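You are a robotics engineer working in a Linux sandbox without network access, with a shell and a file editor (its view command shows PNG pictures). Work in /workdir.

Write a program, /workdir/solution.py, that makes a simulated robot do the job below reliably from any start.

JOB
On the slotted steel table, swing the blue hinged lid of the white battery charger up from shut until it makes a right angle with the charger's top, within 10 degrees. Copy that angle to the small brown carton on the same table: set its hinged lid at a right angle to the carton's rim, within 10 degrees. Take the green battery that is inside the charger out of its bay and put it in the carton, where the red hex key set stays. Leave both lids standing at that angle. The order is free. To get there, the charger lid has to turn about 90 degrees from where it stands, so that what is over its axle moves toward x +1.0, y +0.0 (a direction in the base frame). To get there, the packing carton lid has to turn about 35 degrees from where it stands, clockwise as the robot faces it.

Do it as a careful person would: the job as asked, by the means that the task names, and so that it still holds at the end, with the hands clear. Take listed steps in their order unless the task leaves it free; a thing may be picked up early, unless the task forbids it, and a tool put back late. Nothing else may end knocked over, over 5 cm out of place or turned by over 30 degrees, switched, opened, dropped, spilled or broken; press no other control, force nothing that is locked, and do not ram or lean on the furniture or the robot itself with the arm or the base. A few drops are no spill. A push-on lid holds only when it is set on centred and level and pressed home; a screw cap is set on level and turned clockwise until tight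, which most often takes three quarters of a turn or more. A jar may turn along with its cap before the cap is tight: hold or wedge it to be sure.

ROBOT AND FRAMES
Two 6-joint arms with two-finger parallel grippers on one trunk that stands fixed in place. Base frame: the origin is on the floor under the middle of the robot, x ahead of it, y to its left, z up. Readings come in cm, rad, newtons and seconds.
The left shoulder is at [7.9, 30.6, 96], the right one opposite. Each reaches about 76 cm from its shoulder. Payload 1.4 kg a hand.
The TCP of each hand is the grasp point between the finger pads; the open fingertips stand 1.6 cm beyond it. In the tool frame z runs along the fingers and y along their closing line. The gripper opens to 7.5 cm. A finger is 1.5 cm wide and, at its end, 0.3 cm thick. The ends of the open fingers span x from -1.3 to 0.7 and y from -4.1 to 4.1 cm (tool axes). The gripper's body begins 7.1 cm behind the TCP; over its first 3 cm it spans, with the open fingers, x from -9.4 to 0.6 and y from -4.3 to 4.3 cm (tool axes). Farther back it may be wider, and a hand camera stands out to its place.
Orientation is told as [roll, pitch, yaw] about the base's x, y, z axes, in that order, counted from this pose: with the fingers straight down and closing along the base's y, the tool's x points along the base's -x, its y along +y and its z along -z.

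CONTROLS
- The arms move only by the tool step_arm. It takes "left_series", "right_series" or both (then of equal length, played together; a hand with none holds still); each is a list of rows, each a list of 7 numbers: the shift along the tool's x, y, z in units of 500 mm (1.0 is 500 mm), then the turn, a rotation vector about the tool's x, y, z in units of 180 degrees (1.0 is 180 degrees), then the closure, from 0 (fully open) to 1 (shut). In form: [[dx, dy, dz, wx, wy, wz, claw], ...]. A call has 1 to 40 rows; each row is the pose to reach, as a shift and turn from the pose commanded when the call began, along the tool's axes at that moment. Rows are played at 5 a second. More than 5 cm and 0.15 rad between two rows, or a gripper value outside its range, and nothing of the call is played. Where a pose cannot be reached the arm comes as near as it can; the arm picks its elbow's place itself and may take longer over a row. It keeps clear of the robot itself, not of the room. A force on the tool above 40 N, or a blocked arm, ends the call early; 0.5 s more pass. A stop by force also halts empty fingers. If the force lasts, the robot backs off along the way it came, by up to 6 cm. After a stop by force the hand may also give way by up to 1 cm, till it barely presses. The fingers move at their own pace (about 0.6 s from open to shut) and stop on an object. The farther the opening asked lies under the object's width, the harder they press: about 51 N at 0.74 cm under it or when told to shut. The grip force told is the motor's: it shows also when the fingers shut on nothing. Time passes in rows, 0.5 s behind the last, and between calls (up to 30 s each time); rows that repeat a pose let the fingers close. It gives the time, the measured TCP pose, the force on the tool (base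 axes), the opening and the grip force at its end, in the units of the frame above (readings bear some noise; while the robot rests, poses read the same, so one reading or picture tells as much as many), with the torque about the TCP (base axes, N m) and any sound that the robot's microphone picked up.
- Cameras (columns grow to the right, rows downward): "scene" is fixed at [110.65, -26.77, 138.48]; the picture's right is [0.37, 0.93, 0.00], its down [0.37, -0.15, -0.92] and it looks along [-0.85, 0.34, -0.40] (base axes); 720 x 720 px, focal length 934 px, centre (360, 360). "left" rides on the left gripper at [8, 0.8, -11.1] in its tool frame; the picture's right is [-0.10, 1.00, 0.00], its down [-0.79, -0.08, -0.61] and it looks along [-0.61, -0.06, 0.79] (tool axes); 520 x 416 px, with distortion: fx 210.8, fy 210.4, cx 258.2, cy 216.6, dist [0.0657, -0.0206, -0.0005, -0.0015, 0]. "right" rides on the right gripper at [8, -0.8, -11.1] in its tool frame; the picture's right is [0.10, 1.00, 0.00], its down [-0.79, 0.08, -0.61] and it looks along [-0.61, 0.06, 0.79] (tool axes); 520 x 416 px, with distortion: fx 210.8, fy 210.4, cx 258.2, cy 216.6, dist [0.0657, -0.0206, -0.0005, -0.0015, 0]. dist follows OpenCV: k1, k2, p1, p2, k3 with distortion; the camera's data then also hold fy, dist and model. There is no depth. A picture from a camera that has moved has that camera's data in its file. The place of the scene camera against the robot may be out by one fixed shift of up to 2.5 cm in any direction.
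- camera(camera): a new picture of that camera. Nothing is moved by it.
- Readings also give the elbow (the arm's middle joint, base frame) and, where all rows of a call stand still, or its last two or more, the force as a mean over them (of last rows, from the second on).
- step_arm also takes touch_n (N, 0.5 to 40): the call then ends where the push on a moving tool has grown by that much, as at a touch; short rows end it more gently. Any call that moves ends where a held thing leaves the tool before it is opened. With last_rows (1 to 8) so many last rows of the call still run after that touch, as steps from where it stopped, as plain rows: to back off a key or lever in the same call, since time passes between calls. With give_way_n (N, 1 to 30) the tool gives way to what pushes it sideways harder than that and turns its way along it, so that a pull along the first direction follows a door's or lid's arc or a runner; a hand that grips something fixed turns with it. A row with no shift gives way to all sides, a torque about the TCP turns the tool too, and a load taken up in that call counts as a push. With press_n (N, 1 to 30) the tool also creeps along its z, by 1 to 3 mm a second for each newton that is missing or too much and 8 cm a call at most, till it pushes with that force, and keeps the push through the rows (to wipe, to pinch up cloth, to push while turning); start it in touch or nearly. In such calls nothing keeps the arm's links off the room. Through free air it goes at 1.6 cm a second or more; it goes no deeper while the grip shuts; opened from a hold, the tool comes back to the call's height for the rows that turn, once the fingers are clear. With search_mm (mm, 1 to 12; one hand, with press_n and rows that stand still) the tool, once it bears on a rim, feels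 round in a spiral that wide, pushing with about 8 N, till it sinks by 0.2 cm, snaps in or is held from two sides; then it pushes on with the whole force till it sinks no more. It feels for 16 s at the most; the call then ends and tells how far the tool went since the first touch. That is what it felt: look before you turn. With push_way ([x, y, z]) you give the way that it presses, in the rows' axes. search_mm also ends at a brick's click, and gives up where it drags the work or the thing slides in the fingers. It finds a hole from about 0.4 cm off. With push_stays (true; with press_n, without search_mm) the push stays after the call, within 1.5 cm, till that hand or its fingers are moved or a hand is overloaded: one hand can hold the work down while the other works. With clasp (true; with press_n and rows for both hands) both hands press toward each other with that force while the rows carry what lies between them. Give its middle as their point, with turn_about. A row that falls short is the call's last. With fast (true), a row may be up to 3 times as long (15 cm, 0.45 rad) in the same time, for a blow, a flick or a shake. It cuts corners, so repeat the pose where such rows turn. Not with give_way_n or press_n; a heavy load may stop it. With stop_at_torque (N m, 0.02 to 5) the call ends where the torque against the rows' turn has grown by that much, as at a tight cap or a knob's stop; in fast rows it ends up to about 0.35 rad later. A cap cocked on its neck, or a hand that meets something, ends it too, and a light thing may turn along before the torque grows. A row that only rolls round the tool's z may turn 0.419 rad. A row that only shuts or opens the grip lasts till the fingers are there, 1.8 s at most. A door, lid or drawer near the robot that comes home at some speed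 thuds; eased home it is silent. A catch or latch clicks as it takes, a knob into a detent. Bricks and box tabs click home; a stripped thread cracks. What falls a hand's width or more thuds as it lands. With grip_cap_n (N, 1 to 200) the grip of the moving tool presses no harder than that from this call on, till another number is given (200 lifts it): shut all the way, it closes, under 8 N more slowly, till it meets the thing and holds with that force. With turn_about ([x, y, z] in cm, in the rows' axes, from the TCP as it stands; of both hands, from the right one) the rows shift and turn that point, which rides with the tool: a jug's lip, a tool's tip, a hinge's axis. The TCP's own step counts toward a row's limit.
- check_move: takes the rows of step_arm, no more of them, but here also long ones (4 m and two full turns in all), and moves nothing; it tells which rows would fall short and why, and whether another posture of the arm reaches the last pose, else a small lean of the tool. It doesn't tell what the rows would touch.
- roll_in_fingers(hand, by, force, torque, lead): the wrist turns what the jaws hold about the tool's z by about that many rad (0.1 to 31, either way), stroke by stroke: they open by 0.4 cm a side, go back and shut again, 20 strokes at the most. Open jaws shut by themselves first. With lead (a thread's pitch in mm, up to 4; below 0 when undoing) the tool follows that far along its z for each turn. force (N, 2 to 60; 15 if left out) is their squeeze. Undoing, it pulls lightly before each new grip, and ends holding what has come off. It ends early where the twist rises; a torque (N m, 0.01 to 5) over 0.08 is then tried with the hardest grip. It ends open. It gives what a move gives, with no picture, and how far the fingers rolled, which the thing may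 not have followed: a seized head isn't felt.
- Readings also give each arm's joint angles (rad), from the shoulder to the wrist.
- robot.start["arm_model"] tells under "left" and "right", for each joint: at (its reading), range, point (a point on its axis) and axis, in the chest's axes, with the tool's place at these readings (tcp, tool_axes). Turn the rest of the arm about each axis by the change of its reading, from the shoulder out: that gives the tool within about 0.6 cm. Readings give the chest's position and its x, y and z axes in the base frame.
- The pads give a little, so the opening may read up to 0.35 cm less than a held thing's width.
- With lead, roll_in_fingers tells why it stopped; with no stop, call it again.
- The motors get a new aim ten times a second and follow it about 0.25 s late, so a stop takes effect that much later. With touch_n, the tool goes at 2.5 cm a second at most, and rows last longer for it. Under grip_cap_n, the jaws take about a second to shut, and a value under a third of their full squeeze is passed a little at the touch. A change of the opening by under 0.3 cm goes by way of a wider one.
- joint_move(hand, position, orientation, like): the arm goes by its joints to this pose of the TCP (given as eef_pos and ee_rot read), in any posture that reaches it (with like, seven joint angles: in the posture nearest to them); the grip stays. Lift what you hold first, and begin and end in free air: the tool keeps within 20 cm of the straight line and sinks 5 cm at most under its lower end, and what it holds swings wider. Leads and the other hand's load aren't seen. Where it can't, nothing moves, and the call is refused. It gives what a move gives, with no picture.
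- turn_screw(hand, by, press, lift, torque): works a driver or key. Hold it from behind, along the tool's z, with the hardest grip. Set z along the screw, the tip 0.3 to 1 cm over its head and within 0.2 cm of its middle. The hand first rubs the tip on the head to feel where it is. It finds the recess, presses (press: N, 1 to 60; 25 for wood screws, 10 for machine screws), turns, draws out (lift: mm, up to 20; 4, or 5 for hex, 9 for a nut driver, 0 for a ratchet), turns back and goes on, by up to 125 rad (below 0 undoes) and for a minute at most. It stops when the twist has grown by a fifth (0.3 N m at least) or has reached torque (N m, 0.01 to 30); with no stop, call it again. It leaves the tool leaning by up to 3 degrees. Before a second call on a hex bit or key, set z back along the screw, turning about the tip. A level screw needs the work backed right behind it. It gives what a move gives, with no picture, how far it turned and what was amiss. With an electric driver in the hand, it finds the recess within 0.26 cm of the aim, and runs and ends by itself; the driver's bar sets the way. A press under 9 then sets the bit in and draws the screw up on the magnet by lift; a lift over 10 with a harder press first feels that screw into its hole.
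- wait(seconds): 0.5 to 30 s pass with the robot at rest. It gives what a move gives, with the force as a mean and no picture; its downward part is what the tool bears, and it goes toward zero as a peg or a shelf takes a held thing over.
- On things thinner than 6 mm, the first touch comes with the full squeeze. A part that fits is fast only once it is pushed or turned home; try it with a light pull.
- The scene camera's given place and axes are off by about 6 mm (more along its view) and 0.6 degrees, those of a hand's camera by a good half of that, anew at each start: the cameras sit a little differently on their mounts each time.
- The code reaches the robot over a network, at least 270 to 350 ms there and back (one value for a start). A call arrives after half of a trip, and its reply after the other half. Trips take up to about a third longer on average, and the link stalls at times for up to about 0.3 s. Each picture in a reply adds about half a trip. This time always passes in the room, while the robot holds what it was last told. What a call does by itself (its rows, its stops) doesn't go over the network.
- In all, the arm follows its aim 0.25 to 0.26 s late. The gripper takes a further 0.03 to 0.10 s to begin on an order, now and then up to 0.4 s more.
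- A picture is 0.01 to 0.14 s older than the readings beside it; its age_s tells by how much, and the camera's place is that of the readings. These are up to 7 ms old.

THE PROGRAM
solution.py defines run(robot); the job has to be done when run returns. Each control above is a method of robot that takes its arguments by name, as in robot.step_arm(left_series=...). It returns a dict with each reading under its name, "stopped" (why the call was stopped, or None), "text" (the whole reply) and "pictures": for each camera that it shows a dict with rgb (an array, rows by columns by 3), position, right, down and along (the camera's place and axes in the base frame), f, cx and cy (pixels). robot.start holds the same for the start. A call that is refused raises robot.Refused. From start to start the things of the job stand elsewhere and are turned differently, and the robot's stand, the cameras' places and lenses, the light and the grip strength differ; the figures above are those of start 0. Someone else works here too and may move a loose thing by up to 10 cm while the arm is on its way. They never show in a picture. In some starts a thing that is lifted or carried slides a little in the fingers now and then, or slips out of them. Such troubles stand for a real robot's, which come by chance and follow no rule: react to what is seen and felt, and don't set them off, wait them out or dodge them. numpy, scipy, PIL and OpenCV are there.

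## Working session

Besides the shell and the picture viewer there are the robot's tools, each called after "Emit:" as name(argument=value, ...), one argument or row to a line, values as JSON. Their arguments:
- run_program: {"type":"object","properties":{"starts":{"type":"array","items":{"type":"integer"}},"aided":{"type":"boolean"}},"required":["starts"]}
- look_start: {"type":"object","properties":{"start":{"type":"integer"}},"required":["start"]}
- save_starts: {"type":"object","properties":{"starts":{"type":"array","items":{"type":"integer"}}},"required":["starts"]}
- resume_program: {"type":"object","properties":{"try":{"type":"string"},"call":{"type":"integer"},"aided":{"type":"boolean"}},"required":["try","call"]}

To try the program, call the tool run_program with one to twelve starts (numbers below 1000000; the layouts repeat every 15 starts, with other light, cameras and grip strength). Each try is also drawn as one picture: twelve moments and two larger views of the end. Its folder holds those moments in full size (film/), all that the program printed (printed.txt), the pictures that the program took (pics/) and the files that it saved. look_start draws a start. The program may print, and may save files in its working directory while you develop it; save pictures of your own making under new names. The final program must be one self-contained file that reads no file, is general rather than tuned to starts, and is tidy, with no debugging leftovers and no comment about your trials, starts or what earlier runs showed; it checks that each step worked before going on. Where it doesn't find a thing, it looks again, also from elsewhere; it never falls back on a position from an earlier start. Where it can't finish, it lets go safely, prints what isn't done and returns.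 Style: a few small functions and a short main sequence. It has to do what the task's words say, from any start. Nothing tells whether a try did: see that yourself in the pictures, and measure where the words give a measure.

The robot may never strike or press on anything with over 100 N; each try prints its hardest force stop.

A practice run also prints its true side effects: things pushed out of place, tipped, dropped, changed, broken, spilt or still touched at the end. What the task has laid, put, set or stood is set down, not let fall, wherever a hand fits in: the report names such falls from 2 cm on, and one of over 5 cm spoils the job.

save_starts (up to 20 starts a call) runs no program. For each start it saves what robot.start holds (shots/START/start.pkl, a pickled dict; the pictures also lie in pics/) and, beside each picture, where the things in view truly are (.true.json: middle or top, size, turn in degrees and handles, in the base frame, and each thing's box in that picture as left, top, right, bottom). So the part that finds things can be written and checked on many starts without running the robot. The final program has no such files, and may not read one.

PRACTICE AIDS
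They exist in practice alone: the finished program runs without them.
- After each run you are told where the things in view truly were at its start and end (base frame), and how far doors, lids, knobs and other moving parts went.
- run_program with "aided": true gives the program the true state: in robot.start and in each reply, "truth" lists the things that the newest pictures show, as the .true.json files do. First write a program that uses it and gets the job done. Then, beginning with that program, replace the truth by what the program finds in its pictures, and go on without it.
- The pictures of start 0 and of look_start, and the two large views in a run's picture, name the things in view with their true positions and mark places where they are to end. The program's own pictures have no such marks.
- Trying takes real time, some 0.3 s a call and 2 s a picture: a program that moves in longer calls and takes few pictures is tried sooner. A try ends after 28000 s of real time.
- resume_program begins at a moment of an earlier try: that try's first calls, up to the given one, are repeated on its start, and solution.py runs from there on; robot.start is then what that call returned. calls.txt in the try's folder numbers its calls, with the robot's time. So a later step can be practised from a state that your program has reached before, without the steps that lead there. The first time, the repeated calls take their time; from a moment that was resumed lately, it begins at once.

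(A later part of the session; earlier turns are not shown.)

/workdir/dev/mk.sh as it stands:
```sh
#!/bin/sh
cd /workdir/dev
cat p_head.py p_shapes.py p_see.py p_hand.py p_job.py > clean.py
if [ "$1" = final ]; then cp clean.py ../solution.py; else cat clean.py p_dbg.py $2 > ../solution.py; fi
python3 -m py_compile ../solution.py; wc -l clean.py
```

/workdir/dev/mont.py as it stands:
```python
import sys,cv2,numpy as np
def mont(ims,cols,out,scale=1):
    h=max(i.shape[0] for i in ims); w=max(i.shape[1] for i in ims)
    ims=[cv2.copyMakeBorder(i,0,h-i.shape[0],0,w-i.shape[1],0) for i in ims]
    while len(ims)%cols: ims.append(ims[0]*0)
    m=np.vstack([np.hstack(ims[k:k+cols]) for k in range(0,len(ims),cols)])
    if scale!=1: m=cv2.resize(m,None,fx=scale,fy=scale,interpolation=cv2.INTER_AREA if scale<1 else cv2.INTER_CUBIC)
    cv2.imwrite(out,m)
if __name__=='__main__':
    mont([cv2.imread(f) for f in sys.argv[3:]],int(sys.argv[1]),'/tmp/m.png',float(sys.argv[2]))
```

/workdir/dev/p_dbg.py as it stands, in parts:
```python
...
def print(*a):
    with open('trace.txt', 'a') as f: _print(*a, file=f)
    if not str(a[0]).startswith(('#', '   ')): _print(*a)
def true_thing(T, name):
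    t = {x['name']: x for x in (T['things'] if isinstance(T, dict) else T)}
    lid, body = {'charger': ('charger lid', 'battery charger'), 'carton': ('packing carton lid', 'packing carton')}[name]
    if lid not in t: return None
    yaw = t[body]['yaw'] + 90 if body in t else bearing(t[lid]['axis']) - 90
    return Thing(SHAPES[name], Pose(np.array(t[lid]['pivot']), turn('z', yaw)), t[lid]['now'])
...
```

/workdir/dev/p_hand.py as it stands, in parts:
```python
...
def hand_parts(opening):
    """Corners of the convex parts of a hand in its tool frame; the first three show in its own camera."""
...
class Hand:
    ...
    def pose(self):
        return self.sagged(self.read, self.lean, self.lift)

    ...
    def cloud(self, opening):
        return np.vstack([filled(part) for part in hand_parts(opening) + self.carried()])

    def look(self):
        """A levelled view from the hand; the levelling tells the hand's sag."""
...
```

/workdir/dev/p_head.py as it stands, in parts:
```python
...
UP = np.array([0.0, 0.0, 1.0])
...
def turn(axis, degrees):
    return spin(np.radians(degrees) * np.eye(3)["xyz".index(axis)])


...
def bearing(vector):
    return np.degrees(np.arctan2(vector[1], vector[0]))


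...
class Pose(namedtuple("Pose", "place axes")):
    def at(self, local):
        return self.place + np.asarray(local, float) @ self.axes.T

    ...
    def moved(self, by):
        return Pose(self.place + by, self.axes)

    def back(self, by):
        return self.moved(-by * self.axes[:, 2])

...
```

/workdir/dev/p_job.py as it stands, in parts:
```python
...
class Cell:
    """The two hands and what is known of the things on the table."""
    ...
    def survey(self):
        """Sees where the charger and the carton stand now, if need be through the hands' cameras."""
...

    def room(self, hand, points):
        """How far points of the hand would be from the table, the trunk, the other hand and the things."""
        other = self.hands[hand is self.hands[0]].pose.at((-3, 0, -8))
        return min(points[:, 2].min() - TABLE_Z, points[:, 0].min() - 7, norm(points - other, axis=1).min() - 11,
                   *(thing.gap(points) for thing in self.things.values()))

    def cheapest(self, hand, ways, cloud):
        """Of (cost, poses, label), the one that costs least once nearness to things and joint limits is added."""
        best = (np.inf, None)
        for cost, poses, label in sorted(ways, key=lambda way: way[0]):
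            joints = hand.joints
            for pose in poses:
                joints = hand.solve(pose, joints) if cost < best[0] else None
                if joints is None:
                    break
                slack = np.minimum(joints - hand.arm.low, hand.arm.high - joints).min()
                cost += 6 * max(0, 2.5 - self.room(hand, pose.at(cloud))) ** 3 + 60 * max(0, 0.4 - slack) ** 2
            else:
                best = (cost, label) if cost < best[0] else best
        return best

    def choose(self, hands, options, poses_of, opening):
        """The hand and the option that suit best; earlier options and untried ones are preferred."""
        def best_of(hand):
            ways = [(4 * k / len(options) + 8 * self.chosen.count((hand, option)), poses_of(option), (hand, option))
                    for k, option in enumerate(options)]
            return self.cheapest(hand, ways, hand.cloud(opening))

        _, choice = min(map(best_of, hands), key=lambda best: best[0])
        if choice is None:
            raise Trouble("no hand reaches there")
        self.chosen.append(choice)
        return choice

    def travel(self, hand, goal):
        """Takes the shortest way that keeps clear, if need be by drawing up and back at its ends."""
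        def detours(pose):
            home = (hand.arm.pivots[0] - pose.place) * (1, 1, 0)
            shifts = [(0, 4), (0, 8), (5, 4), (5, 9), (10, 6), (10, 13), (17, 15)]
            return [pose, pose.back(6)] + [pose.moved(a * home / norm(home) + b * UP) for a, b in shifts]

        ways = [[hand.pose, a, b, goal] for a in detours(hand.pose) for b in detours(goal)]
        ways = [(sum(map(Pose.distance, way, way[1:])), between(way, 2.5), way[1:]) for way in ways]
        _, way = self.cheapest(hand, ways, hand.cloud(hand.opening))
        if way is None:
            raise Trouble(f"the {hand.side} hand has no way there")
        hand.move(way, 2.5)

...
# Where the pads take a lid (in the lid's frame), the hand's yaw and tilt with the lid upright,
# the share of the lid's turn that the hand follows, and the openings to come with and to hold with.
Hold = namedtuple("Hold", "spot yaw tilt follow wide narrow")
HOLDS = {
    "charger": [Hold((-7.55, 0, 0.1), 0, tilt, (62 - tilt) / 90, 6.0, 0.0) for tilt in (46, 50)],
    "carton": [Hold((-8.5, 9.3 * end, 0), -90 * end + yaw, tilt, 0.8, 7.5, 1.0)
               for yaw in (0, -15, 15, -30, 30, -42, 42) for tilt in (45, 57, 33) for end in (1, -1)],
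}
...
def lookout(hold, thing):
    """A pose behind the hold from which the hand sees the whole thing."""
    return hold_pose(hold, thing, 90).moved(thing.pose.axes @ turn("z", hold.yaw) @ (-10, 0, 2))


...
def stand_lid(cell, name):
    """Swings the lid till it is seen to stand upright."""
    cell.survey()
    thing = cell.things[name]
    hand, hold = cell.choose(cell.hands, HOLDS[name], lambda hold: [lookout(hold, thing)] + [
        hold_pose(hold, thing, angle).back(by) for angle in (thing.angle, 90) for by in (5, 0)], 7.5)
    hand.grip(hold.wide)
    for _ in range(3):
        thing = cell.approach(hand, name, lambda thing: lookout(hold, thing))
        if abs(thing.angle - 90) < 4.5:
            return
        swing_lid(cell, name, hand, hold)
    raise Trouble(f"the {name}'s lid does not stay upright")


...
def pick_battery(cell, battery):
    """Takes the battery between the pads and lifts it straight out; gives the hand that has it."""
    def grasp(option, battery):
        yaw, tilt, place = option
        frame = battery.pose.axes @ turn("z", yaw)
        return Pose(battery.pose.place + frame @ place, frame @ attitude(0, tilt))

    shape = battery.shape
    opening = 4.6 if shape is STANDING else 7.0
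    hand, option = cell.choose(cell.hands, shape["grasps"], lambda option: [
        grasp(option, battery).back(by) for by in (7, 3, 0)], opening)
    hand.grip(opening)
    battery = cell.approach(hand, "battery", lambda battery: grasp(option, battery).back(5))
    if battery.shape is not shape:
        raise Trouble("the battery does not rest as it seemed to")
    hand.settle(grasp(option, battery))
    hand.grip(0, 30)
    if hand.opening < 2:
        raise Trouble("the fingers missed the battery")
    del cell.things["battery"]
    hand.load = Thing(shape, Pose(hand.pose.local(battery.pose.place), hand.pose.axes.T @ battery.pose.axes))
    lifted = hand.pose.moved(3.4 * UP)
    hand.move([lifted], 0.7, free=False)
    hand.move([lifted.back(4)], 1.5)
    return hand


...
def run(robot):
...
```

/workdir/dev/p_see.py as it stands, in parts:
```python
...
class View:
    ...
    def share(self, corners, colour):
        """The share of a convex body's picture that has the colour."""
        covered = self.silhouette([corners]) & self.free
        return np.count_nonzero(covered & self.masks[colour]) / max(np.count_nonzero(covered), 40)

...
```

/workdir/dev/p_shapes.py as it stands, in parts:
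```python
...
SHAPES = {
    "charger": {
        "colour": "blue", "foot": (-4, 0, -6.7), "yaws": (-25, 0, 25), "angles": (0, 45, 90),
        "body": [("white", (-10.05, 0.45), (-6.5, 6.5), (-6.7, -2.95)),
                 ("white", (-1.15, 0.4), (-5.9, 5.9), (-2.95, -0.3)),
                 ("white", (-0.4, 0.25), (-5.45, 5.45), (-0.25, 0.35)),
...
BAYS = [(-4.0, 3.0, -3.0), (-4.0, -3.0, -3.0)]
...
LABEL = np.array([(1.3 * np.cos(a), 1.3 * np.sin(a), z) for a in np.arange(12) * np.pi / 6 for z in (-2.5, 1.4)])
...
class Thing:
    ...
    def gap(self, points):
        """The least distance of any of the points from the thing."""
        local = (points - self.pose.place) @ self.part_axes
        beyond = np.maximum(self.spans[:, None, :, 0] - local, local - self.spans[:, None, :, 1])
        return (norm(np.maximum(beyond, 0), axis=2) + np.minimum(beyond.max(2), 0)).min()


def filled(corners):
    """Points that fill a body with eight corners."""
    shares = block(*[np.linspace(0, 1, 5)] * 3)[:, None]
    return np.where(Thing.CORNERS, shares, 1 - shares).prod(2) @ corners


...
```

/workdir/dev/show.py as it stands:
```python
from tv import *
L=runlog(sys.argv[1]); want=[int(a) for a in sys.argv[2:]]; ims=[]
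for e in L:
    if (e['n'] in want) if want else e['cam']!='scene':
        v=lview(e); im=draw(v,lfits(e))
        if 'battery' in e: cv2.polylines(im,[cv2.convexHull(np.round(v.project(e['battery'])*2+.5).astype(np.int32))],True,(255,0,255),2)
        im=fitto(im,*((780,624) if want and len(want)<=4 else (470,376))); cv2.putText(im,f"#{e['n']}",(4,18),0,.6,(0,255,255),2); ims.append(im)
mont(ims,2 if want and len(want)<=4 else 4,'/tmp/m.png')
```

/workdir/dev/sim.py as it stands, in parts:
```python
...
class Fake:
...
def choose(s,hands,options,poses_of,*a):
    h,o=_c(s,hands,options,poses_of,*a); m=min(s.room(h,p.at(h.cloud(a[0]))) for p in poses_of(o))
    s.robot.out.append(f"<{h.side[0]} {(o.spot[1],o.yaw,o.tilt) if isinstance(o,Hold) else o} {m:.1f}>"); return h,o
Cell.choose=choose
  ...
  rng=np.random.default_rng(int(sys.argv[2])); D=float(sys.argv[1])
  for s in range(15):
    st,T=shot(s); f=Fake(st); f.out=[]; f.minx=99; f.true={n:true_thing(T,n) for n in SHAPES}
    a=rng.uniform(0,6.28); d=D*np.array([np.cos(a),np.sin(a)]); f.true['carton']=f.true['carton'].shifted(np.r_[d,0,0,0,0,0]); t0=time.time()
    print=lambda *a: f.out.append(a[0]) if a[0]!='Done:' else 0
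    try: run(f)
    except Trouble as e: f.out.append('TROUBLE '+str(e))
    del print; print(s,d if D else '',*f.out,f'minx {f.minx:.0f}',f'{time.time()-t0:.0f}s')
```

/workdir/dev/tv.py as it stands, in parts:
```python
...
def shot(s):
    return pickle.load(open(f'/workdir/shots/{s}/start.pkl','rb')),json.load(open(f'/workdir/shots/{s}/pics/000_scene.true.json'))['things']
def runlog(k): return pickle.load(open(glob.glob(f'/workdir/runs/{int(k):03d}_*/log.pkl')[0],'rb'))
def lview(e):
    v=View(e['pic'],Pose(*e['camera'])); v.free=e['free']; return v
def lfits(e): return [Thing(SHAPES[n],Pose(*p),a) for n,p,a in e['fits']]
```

```bash
cd /workdir/dev; python3 - <<'EOF'
s=open('p_job.py').read()
s=s.replace('''    def room(self, hand, points):
        """How far points of the hand would be from the table, the trunk, the other hand and the things."""''','''    def room(self, hand, points, target=None):
        """How far points of the hand would be from the table, the trunk, the other hand and all things but its target."""''')
s=s.replace("*(thing.gap(points) for thing in self.things.values()))","*(thing.gap(points) for name, thing in self.things.items() if name != target))")
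s=s.replace("def cheapest(self, hand, ways, cloud):","def cheapest(self, hand, ways, cloud, target=None):")
s=s.replace("self.room(hand, pose.at(cloud))) ** 3","self.room(hand, pose.at(cloud), target)) ** 3")
s=s.replace("def choose(self, hands, options, poses_of, opening):","def choose(self, hands, options, poses_of, opening, target=None):")
s=s.replace("return self.cheapest(hand, ways, hand.cloud(opening))","return self.cheapest(hand, ways, hand.cloud(opening), target)")
s=s.replace('''            home = (hand.arm.pivots[0] - pose.place) * (1, 1, 0)
            shifts = [(0, 4), (0, 8), (5, 4), (5, 9), (10, 6), (10, 13), (17, 15)]
            return [pose, pose.back(6)] + [pose.moved(a * home / norm(home) + b * UP) for a, b in shifts]
''','''            axes = turn("z", bearing(hand.arm.pivots[0] - pose.place))
            shifts = [(0, 0, 0), (0, 0, 4), (0, 0, 8), (5, 0, 4), (5, 0, 9), (10, 0, 6), (10, 0, 13), (17, 0, 15),
                      (3, 7, 2), (3, -7, 2)]
            return [pose.back(6)] + [pose.moved(axes @ shift) for shift in shifts]
''')
s=s.replace("drawing up and back at its ends","drawing up, back or aside at its ends")
s=s.replace('''# the share of the lid's turn that the hand follows, and the openings to come with and to hold with.
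Hold = namedtuple("Hold", "spot yaw tilt follow wide narrow")''','''# the share of the lid's turn that the hand follows, the openings to come with and to hold with,
# and how far behind the hold the hand stands to look.
Hold = namedtuple("Hold", "spot yaw tilt follow wide narrow off")''')
s=s.replace("(62 - tilt) / 90, 6.0, 0.0) for tilt in (46, 50)]","(62 - tilt) / 90, 6.0, 0.0, off) for off in (10, 7) for tilt in (46, 50)]")
s=s.replace('''-90 * end + yaw, tilt, 0.8, 7.5, 1.0)
               for yaw in (0, -15, 15, -30, 30, -42, 42) for tilt in (45, 57, 33) for end in (1, -1)],''','''-90 * end + yaw, tilt, 0.6, 7.5, 1.0, off)
               for yaw in (0, -15, 15, -28, 28, -40, 40) for tilt in (50, 62, 38, 72) for off in (10, 5) for end in (1, -1)],''')
s=s.replace("@ (-10, 0, 2))","@ (-hold.off, 0, 2))")
s=s.replace("for by in (5, 0)], 7.5)","for by in (5, 0)], 7.5, name)")
s=s.replace("for by in (7, 3, 0)], opening)","for by in (7, 3, 0)], opening, \"battery\")")
open('p_job.py','w').write(s)
s=open('sim.py').read()
s=s.replace("s.room(h,p.at(h.cloud(a[0])))","s.room(h,p.at(h.cloud(a[0])),*a[1:])").replace("(o.spot[1],o.yaw,o.tilt)","(o.spot[1],o.yaw,o.tilt,o.off)")
s=s.replace("    print=lambda *a: f.out.append(a[0]) if a[0]!='Done:' else 0\n","    run.__globals__['print']=lambda *a: f.out.append(' '.join(a)) if a[0]!='Done:' else 0\n").replace("del print; print","del run.__globals__['print']; print")
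s=s.replace("for s in range(15):","for s in (map(int,sys.argv[3:]) if sys.argv[3:] else range(15)):")
open('sim.py','w').write(s)
EOF
./mk.sh dev; (python3 sim.py 0 0 0 1 2 3 4 5 6 7 > /tmp/a.txt &  python3 sim.py 0 0 8 9 10 11 12 13 14 > /tmp/b.txt; wait); cat /tmp/a.txt /tmp/b.txt | sed 's/<r (0, 55, (-0.6, 0, 1.8))/<pick/' | cut -c1-250
```

```text
880 clean.py
0  <r (0, 0, 46, 10) 2.1> r1.9 r4.0 r3.2 <pick 0.3> r2.6 <r (0, 30, (-9, -4, -5.8)) 1.6> r1.9 r6.9 l2.0 <l (9.3, -105, 50, 5) 4.5> l2.2 l2.1 l3.2 l1.7 minx 9 21s
1  <r (0, 0, 46, 10) 2.1> r3.1 r4.0 r3.2 <pick 0.3> r2.6 <r (0, 0, (-7, -4, -5.8)) 2.1> r2.9 r5.6 l1.9 <l (9.3, -90, 50, 5) 5.3> l3.1 l2.8 l3.1 l3.0 minx 12 9s
2  <r (0, 0, 46, 10) 2.1> r1.7 r4.0 r3.2 <pick 0.3> r2.6 <r (0, 0, (-9, -4, -5.8)) 1.5> r3.1 r6.5 l2.4 <l (9.3, -90, 50, 10) 5.0> l4.6 l2.8 l3.1 l5.0 minx 12 20s
3  <r (0, 0, 46, 10) 2.1> r1.9 r4.0 r3.2 <pick 0.3> r2.6 <r (0, 15, (-7, -4, -5.8)) 2.4> r2.1 r5.8 l1.8 <l (9.3, -90, 50, 10) 10.6> l7.8 l2.8 l3.1 l8.1 minx 16 7s
4  <r (0, 0, 46, 10) 2.1> r1.8 r4.0 r3.2 <pick 0.3> r2.6 <r (0, 15, (-7, -4, -5.8)) 2.5> r2.5 r6.4 l1.8 <l (9.3, -90, 50, 10) 10.6> l7.8 l2.8 l3.1 l8.1 minx 16 8s
5  <r (0, 0, 46, 10) 2.1> r1.8 r4.0 r3.2 <pick 0.3> r2.6 <r (0, 0, (-7, -4, -5.8)) 2.5> r3.1 r6.9 l1.9 <l (9.3, -75, 50, 10) 10.5> l9.0 l2.7 l3.1 l8.0 minx 16 6s
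6  <r (0, 0, 46, 10) 2.1> r1.8 r4.0 r3.2 <pick 0.3> r2.6 <r (0, 0, (-7, -4, -5.8)) 2.5> r3.0 r6.6 l1.9 <l (9.3, -75, 62, 5) 9.1> l5.1 l2.8 l3.5 l4.0 minx 16 6s
7  <r (0, 0, 46, 10) 2.1> r1.9 r4.0 r3.2 <pick 0.3> r2.6 <r (0, 0, (-7, -4, -5.8)) 2.5> r2.9 r6.7 l2.0 <l (9.3, -90, 50, 10) 10.6> l7.8 l2.8 l3.1 l8.1 minx 16 6s
8  <r (0, 0, 46, 10) 2.1> r1.8 r4.0 r3.2 <pick 0.3> r2.6 <r (0, 15, (-9, -4, -5.8)) 1.6> r2.0 r7.5 l2.6 <l (9.3, -90, 50, 10) 10.6> l7.7 l2.8 l3.1 l7.7 minx 16 19s
9  <r (0, 0, 46, 10) 2.1> r1.9 r4.0 r3.2 <pick 0.3> r2.6 <r (0, 30, (-7, -4, -5.8)) 2.5> r2.6 r6.1 l1.9 <l (9.3, -90, 50, 10) 9.4> l7.8 l2.8 l3.1 l7.8 minx 16 8s
10  <r (0, 0, 46, 10) 2.1> r1.6 r4.0 r3.2 <pick 0.3> r2.6 <r (0, 0, (-7, -4, -5.8)) 2.5> r2.3 r6.4 l3.8 <l (9.3, -90, 50, 10) 10.6> l7.8 l2.8 l3.1 l8.1 minx 16 8s
11  <r (0, 0, 46, 10) 2.1> r1.9 r4.0 r3.2 <pick 0.3> r2.6 <r (0, 0, (-7, -4, -5.8)) 2.5> r2.9 r6.5 l2.0 <l (9.3, -62, 62, 10) 9.9> l9.0 l3.2 l3.4 l8.0 minx 16 9s
12  <r (0, 0, 46, 10) 2.1> r3.2 r4.0 r3.2 <pick 0.3> r2.6 <r (0, 0, (-7, -4, -5.8)) 2.5> r2.0 r6.5 l-0.1 <l (9.3, -90, 50, 10) 5.2> l5.2 l2.8 l3.1 l5.2 minx 12 8s
13  <r (0, 0, 46, 10) 2.1> r1.8 r4.0 r3.2 <pick 0.3> r2.6 <r (0, 0, (-7, -4, -5.8)) 2.5> r2.6 r6.1 l1.9 <l (9.3, -90, 50, 10) 6.0> l6.0 l2.8 l3.1 l6.0 minx 13 6s
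14  <r (0, 0, 46, 10) 2.1> r1.7 r4.0 r3.2 <pick 0.3> r2.6 <r (0, 0, (-7, -4, -5.8)) 2.5> r3.0 r6.4 l2.4 <l (9.3, -90, 50, 10) 10.6> l7.8 l2.8 l3.1 l8.1 minx 16 6s
```

```bash
cd /workdir/dev; python3 - <<'EOF'
from mont import mont
import cv2
ims=[cv2.imread(f'/workdir/shots/{s}/pics/000_scene.png') for s in (12,27)]
mont(ims,2,'/tmp/m.png')
EOF
cat > t4.py <<'EOF'
from sim import *
for s in map(int,sys.argv[1:]):
    st,T=shot(s); f=Fake(st); f.out=[]; f.minx=99; f.true={n:true_thing(T,n) for n in SHAPES}
    c=Cell(f); c.survey(); h=c.hands[1]; cl=h.cloud(7.5)
    print(s,h.pose.place,c.room(h,h.pose.at(cl)),[round(c.things['carton'].gap(h.pose.at(filled(p))),1) for p in hand_parts(7.5)])
    for sh in ((0,4,0),(0,7,2),(0,0,4),(-3,7,2),(-5,0,4)): print(sh,[round(c.room(h,h.pose.moved(np.array(sh)*k).at(cl)),1) for k in (.33,.66,1)])
EOF
python3 t4.py 12
```

```text
12 [49.79 30.05 88.84] -0.07631093299725193 [np.float64(10.2), np.float64(2.8), np.float64(1.0), np.float64(3.9), np.float64(1.3), np.float64(-0.1), np.float64(0.3)]
(0, 4, 0) [np.float64(-0.0), np.float64(0.3), np.float64(1.7)]
(0, 7, 2) [np.float64(0.1), np.float64(2.3), np.float64(4.2)]
(0, 0, 4) [np.float64(-0.1), np.float64(-0.0), np.float64(-0.1)]
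(-3, 7, 2) [np.float64(0.1), np.float64(2.6), np.float64(4.2)]
(-5, 0, 4) [np.float64(-0.1), np.float64(-0.1), np.float64(-0.1)]
```

View /tmp/m.png

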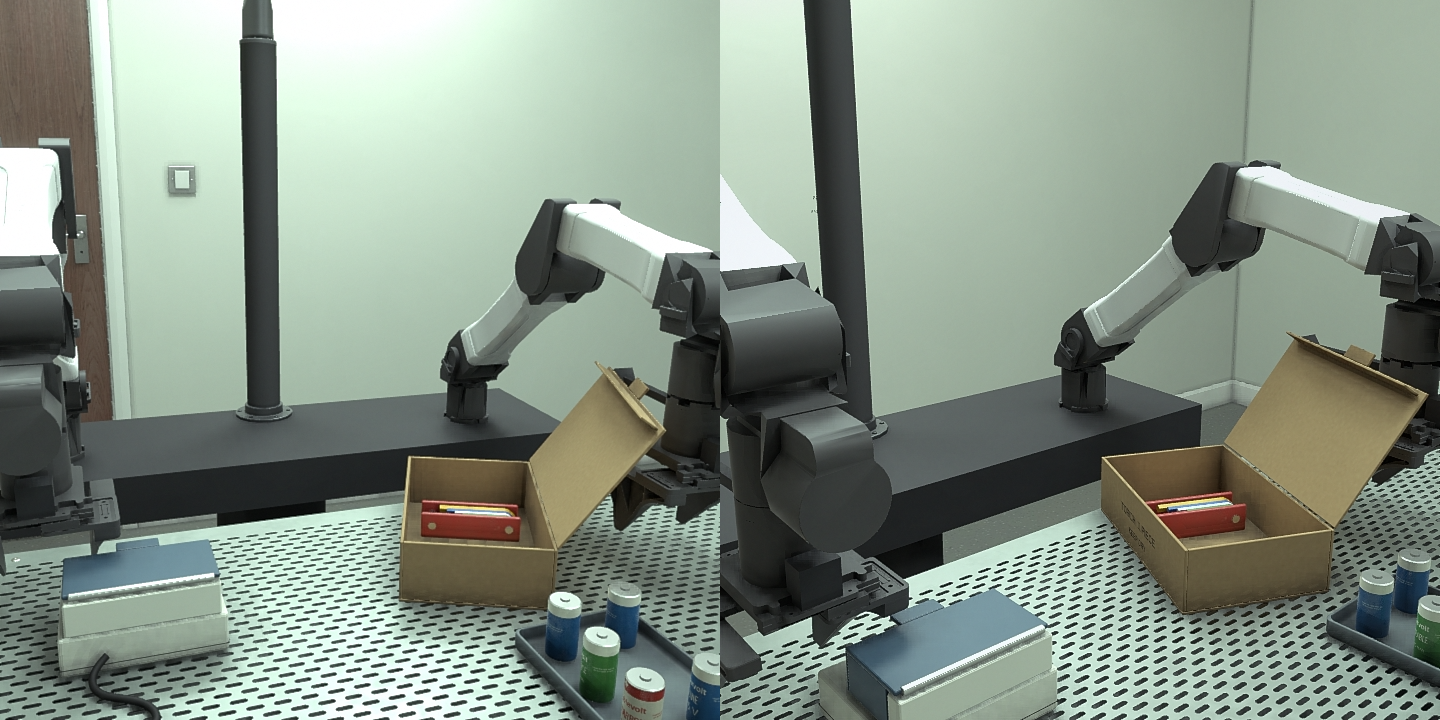

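Emit:
run_program(
  starts=[11,12,1],
  aided=true,
)

```text
start 11: the program ran to its end; ended at 248 s after 103 calls; force stops 0; side effects: none; picture: runs/009_start11/film.png
truly, at the start (base frame, cm): charger lid middle [56.0, -22.0, 91.2], turned to 0.1 degrees (shut 0.0, open 105.0); packing carton lid middle [60.8, 4.9, 97.6], turned to 125.0 degrees (shut 0.0, open 125.0); packing carton middle [49.5, 3.4, 88.0], turned -82.0 degrees; battery charger middle [55.2, -22.0, 88.2], turned -90.0 degrees; hex key set middle [49.0, 6.9, 86.7], turned -172.0 degrees; alkaline battery middle [69.3, 15.8, 87.9], turned -140.0 degrees; alkaline battery middle [69.3, 10.1, 87.9], turned -115.0 degrees; battery tray middle [74.5, 13.0, 85.8], turned -88.0 degrees; rechargeable battery middle [74.5, 9.9, 87.9], turned -65.0 degrees; alkaline battery middle [79.7, 15.4, 87.9], turned -40.0 degrees; zinc carbon battery middle [79.7, 9.7, 87.9], turned -15.0 degrees
truly, at the end (base frame, cm): charger lid middle [59.6, -22.0, 95.8], turned to 92.1 degrees (shut 0.0, open 105.0); packing carton lid middle [56.5, 4.0, 98.9], turned to 89.2 degrees (shut 0.0, open 125.0); rechargeable battery middle [55.9, -19.0, 88.7], turned -89.0 degrees; packing carton middle [49.8, 2.7, 88.0], turned -79.0 degrees; second sprung charger contact middle [59.8, -25.0, 95.8], slid to -0.0 (shut 0.0, open 0.2); battery charger middle [55.2, -22.1, 88.2], turned -89.0 degrees; hex key set middle [49.1, 6.2, 86.7], turned -169.0 degrees; battery charger cord middle [67.9, -25.9, 86.5]
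truly, parts that move: charger lid turns from 0 (shut) to 105 (open) degrees: 0.1 at the start, 0.1 to 92.4 on the way, 92.1 at the end; packing carton lid turns from 0 (shut) to 125 (open) degrees: 125 at the start, 89.2 to 125 on the way, 89.2 at the end; second sprung charger contact slides from 0 (shut) to 2 (open) mm: -0 at the start, -0 to -0 on the way, -0 at the end; first sprung charger contact slides from 0 (shut) to 2 (open) mm: -0 at the start, -0 to -0 on the way, -0 at the end
stow_battery: the battery is not to be seen
stow_battery: the battery is not to be seen
stow_battery: the battery is not to be seen
stow_battery: the battery is not to be seen
stow_battery: the battery is not to be seen
stow_battery: the battery is not to be seen
stow_battery: the battery is not to be seen
Done: standing the charger's lid upright
Done: standing the carton's lid upright
Not done: putting the battery in the carton
Done: clearing the hands

start 12: the program ran to its end; ended at 260 s after 109 calls; force stops 0; side effects: none; picture: runs/009_start12/film.png
truly, at the start (base frame, cm): charger lid middle [51.0, -22.0, 91.2], turned to 0.1 degrees (shut 0.0, open 105.0); packing carton lid middle [49.8, 21.8, 97.6], turned to 125.0 degrees (shut 0.0, open 125.0); packing carton middle [45.2, 11.4, 88.0], turned -24.0 degrees; battery charger middle [50.2, -22.0, 88.2], turned -90.0 degrees; hex key set middle [42.0, 12.8, 86.7], turned -114.0 degrees; alkaline battery middle [64.3, 15.8, 87.9], turned -140.0 degrees; battery charger cord middle [62.9, -25.9, 86.5]; alkaline battery middle [64.3, 10.1, 87.9], turned -115.0 degrees; battery tray middle [69.5, 13.0, 85.8], turned -88.0 degrees; rechargeable battery middle [69.5, 9.9, 87.9], turned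 -65.0 degrees; alkaline battery middle [74.7, 15.4, 87.9], turned -40.0 degrees; zinc carbon battery middle [74.7, 9.7, 87.9], turned -15.0 degrees; limit switch roller lever middle [74.3, 51.6, 87.6], turned to -0.0 degrees (shut 0.0, open 9.0); optical fibre middle [80.0, 44.8, 91.0]; torch head middle [77.3, 57.7, 90.1], turned -90.0 degrees; torch bulb middle [81.5, 3.0, 86.9], turned -90.0 degrees
truly, at the end (base frame, cm): charger lid middle [54.5, -22.0, 95.8], turned to 91.4 degrees (shut 0.0, open 105.0); packing carton lid middle [48.1, 18.2, 98.9], turned to 94.7 degrees (shut 0.0, open 125.0); rechargeable battery middle [51.0, -19.0, 88.7], turned -90.0 degrees; packing carton middle [45.1, 11.3, 88.0], turned -23.0 degrees; second sprung charger contact middle [54.8, -25.0, 95.8], slid to -0.0 (shut 0.0, open 0.2); battery charger middle [50.2, -22.0, 88.2], turned -90.0 degrees; hex key set middle [41.9, 12.6, 86.7], turned -113.0 degrees; battery charger cord middle [62.8, -25.9, 86.5]; alkaline battery middle [64.3, 15.8, 87.9], turned -140.0 degrees; battery charger plug middle [72.9, -30.0, 87.1], turned -90.0 degrees; alkaline battery middle [64.3, 10.1, 87.9], turned -115.0 degrees
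truly, parts that move: charger lid turns from 0 (shut) to 105 (open) degrees: 0.1 at the start, 0.1 to 91.4 on the way, 91.4 at the end; packing carton lid turns from 0 (shut) to 125 (open) degrees: 125 at the start, 94.7 to 125 on the way, 94.7 at the end; limit switch roller lever turns from 0 (shut) to 9 (open) degrees: -0 at the start, -0 to -0 on the way, -0 at the end; first sprung charger contact slides from 0 (shut) to 2 (open) mm: -0 at the start, -0 to -0 on the way, -0 at the end; second sprung charger contact slides from 0 (shut) to 2 (open) mm: -0 at the start, -0 to -0 on the way, -0 at the end
stow_battery: the battery is not to be seen
stow_battery: the battery is not to be seen
stow_battery: the battery is not to be seen
stow_battery: the battery is not to be seen
stow_battery: the battery is not to be seen
stow_battery: the battery is not to be seen
stow_battery: the battery is not to be seen
Done: standing the charger's lid upright
Done: standing the carton's lid upright
Not done: putting the battery in the carton
Done: clearing the hands

start 1: the program ran to its end; ended at 241 s after 101 calls; force stops 0; side effects: none; picture: runs/009_start1/film.png
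truly, at the start (base frame, cm): charger lid middle [51.0, -22.0, 91.2], turned to 0.1 degrees (shut 0.0, open 105.0); packing carton lid middle [45.8, 12.5, 97.6], turned to 125.0 degrees (shut 0.0, open 125.0); packing carton middle [42.0, 1.8, 88.0], turned -19.0 degrees; battery charger middle [50.2, -22.0, 88.2], turned -90.0 degrees; hex key set middle [38.7, 3.0, 86.7], turned -109.0 degrees; alkaline battery middle [64.3, 15.8, 87.9], turned -140.0 degrees; alkaline battery middle [64.3, 10.1, 87.9], turned -115.0 degrees; battery tray middle [69.5, 13.0, 85.8], turned -88.0 degrees; rechargeable battery middle [69.5, 9.9, 87.9], turned -65.0 degrees; alkaline battery middle [74.7, 15.4, 87.9], turned -40.0 degrees; zinc carbon battery middle [74.7, 9.7, 87.9], turned -15.0 degrees; limit switch roller lever middle [74.3, 51.6, 87.6], turned to -0.0 degrees (shut 0.0, open 9.0); optical fibre middle [80.0, 44.8, 91.0]
truly, at the end (base frame, cm): charger lid middle [54.6, -22.0, 95.8], turned to 92.4 degrees (shut 0.0, open 105.0); packing carton lid middle [44.3, 8.8, 98.9], turned to 92.8 degrees (shut 0.0, open 125.0); rechargeable battery middle [51.0, -19.0, 88.7], turned -89.0 degrees; packing carton middle [42.0, 1.9, 88.0], turned -18.0 degrees; second sprung charger contact middle [54.9, -25.0, 95.8], slid to -0.0 (shut 0.0, open 0.2); battery charger middle [50.2, -22.1, 88.2], turned -89.0 degrees; battery charger cord middle [62.9, -25.9, 86.5]; hex key set middle [38.7, 3.0, 86.7], turned -108.0 degrees; alkaline battery middle [64.3, 15.8, 87.9], turned -140.0 degrees; battery charger plug middle [72.9, -30.0, 87.1], turned -90.0 degrees; alkaline battery middle [64.3, 10.1, 87.9], turned -115.0 degrees
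truly, parts that move: charger lid turns from 0 (shut) to 105 (open) degrees: 0.1 at the start, 0.1 to 92.4 on the way, 92.4 at the end; packing carton lid turns from 0 (shut) to 125 (open) degrees: 125 at the start, 92.8 to 125 on the way, 92.8 at the end; limit switch roller lever turns from 0 (shut) to 9 (open) degrees: -0 at the start, -0 to -0 on the way, -0 at the end; second sprung charger contact slides from 0 (shut) to 2 (open) mm: -0 at the start, -0 to -0 on the way, -0 at the end; first sprung charger contact slides from 0 (shut) to 2 (open) mm: -0 at the start, -0 to -0 on the way, -0 at the end
stow_battery: the battery is not to be seen
stow_battery: the battery is not to be seen
stow_battery: the battery is not to be seen
stow_battery: the battery is not to be seen
stow_battery: the battery is not to be seen
stow_battery: the battery is not to be seen
stow_battery: the battery is not to be seen
Done: standing the charger's lid upright
Done: standing the carton's lid upright
Not done: putting the battery in the carton
Done: clearing the hands
```

```bash
cd /workdir/dev; cat > tr.sh <<'EOF'
#!/bin/sh
# trace of a run (number, start) without the plain moves
f=$(ls -d /workdir/runs/$(printf %03d $1)_start$2)/trace.txt
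if [ "$3" = all ]; then cat $f; else grep -v "pace 2.5\|pace 1.5" $f; fi | tr -s ' ' | sed 's/\[ /[/g;s/ \]/]/g' | cut -c1-170
EOF
sed -i "s#^def runlog.*#def runlog(k): k,s=str(k).split(':'); return pickle.load(open(f'/workdir/runs/{int(k):03d}_start{s}/log.pkl','rb'))#" tv.py
./tr.sh 9 11 | head -40
```

```text
#1 scene charger [60.01 -21.7 91.8] yaw 0.3 angle 1.3 89/93 | true [60. -22. 91.7] yaw 0.0 angle 0.1
#1 scene carton [56.3 5.12 91.02] yaw 7.3 angle 124.1 181/256 | true [56.4 4.3 91.1] yaw 8.0 angle 125.0 keys [-0.92 5.53]
 chose right ((-7.55, 0, 0.1), 0, 46, 0.17777777777777778, 6.0, 0.0, 10)
#2 grip right (6.0,) -> 6.01 0.1
#4 t=13.4 look right at [48.57 -21.44 101.49] lean [1.11 1.79 -0.26] sag [-0.62 0.32 -0.51]
#4 right charger [59.56 -21.39 91.72] yaw -0.3 angle 0.9 89/93 | true [60. -22. 91.7] yaw 0.0 angle 0.1
#6 t=17.5 look right at [46.46 -21.25 94.49] lean [0.65 1.87 0.23] sag [-0.48 0.24 -0.73]
#6 right charger [59.28 -20.91 91.44] yaw 6.5 angle 1.9 70/79 | true [60. -22. 91.7] yaw 0.0 angle 0.1
#8 t=20.9 look right at [46.25 -22.27 94.36] lean [0.86 1.95 0.45] sag [-0.52 0.37 -0.74]
#8 right charger [59.49 -21.14 91.44] yaw 6.1 angle 1.6 67/79 | true [60. -22. 91.7] yaw 0.0 angle 0.1
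#9 t=24.6 move right pace 1.0 to [50.95 -22.05 91.91] err [-0.03 0.04 -0.08] F [-4.8, 0.3, 0.0] open 6.01
#10 grip right (0.0, 2) -> 3.71 6.5
#11 t=34.0 move right pace 0.6 to [59.09 -21.17 99.42] err [-0.39 -0.22 0.38] F [-6.7, -1.3, -2.4] open 3.61
#12 grip right (6.0,) -> 5.98 0.0
#15 t=41.6 look right at [48.56 -22.3 101.55] lean [1.09 2.07 -0.04] sag [-0.71 0.36 -0.49]
#15 right charger [59.53 -21.4 91.71] yaw 0.8 angle 88.9 57/70 | true [60. -22. 91.7] yaw 1.0 angle 92.1
#17 t=44.9 look right at [48.71 -21.65 101.98] lean [1.05 1.8 -0.1] sag [-0.61 0.33 -0.29]
#17 right charger [59.56 -21.48 91.73] yaw 0.5 angle 87.3 64/73 | true [60. -22. 91.7] yaw 1.0 angle 92.1
#18 t=44.9 look right at [48.81 -21.57 101.87] lean [1.19 1.49 0.06] sag [-0.51 0.42 -0.4]
#18 right battery NOT SEEN | true [([55.9, -19.0, 88.7], -89.0, 0), ([74.5, 9.9, 87.9], -65.0, 0)]
#19 scene charger [59.72 -21.49 91.69] yaw 0.2 angle 90.4 78/118 | true [60. -22. 91.7] yaw 1.0 angle 92.1
#19 scene carton [56.06 5.11 91.04] yaw 7.6 angle 125.0 168/256 | true [56.4 4.3 91.1] yaw 8.0 angle 125.0 keys [-0.86 5.24]
#19 scene battery NOT SEEN | true [([55.9, -19.0, 88.7], -89.0, 0), ([74.5, 9.9, 87.9], -65.0, 0)]
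 chose right (0, 12, 102, 35)
#21 t=53.2 look right at [47.84 -23.6 102.16] lean [1. 1.94 -0.27] sag [-0.74 0.34 -0.22]
#21 right battery NOT SEEN | true [([55.9, -19.0, 88.7], -89.0, 0), ([74.5, 9.9, 87.9], -65.0, 0)]
 chose right (0, 4, 106, 50)
#23 t=56.9 look right at [55.92 -22.09 105.89] lean [1.23 1.64 -0.19] sag [-0.52 0.34 -0.58]
#23 right battery NOT SEEN | true [([55.9, -19.0, 88.7], -89.0, 0), ([74.5, 9.9, 87.9], -65.0, 0)]
 chose right (0, 22, 102, 20)
#25 t=61.4 look right at [37.66 -25.2 102.15] lean [1.02 1.63 -0.79] sag [-0.68 0.37 -0.04]
#25 right battery NOT SEEN | true [([55.9, -19.0, 88.7], -89.0, 0), ([74.5, 9.9, 87.9], -65.0, 0)]
stow_battery: the battery is not to be seen
#26 grip right (7.5,) -> 7.51 0.0
#27 t=66.8 move right pace 1.0 to [36.32 -25.37 105.95] err [-0. -0.01 -0.32] F [0.7, 1.1, -1.8] open 7.51
#28 grip right (7.5,) -> 7.51 0.1
#30 t=72.2 look right at [36.4 -25.38 105.64] lean [0.99 1.5 -0.8] sag [-0.63 0.35 -0.08]
#30 right battery NOT SEEN | true [([55.9, -19.0, 88.7], -89.0, 0)]
#31 scene charger [59.71 -21.47 91.69] yaw 0.3 angle 90.4 76/118 | true [60. -22. 91.7] yaw 1.0 angle 92.1
#31 scene carton [56.06 5.13 91.04] yaw 7.6 angle 124.9 180/256 | true [56.4 4.3 91.1] yaw 8.0 angle 125.0 keys [-0.89 5.17]
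```

```bash
cd /workdir/dev; python3 show.py 9:11 6 15 18 21; python3 - <<'EOF'
from tv import *
for e in runlog('9:11'):
    if e['n'] in (18,19,21,23):
        v=lview(e); ch=lfits(e)[0]
        print(e['n'],[v.share(ch.pose.at(bay + np.maximum(LABEL, (-2, -2, 0.1))), "green") for bay in BAYS])
EOF
```

```text
18 [np.float64(0.18361153262518967), np.float64(0.0)]
19 [np.float64(0.0), np.float64(0.0)]
21 [np.float64(0.10752688172043011), np.float64(0.0)]
23 [np.float64(0.0), np.float64(0.0)]
```

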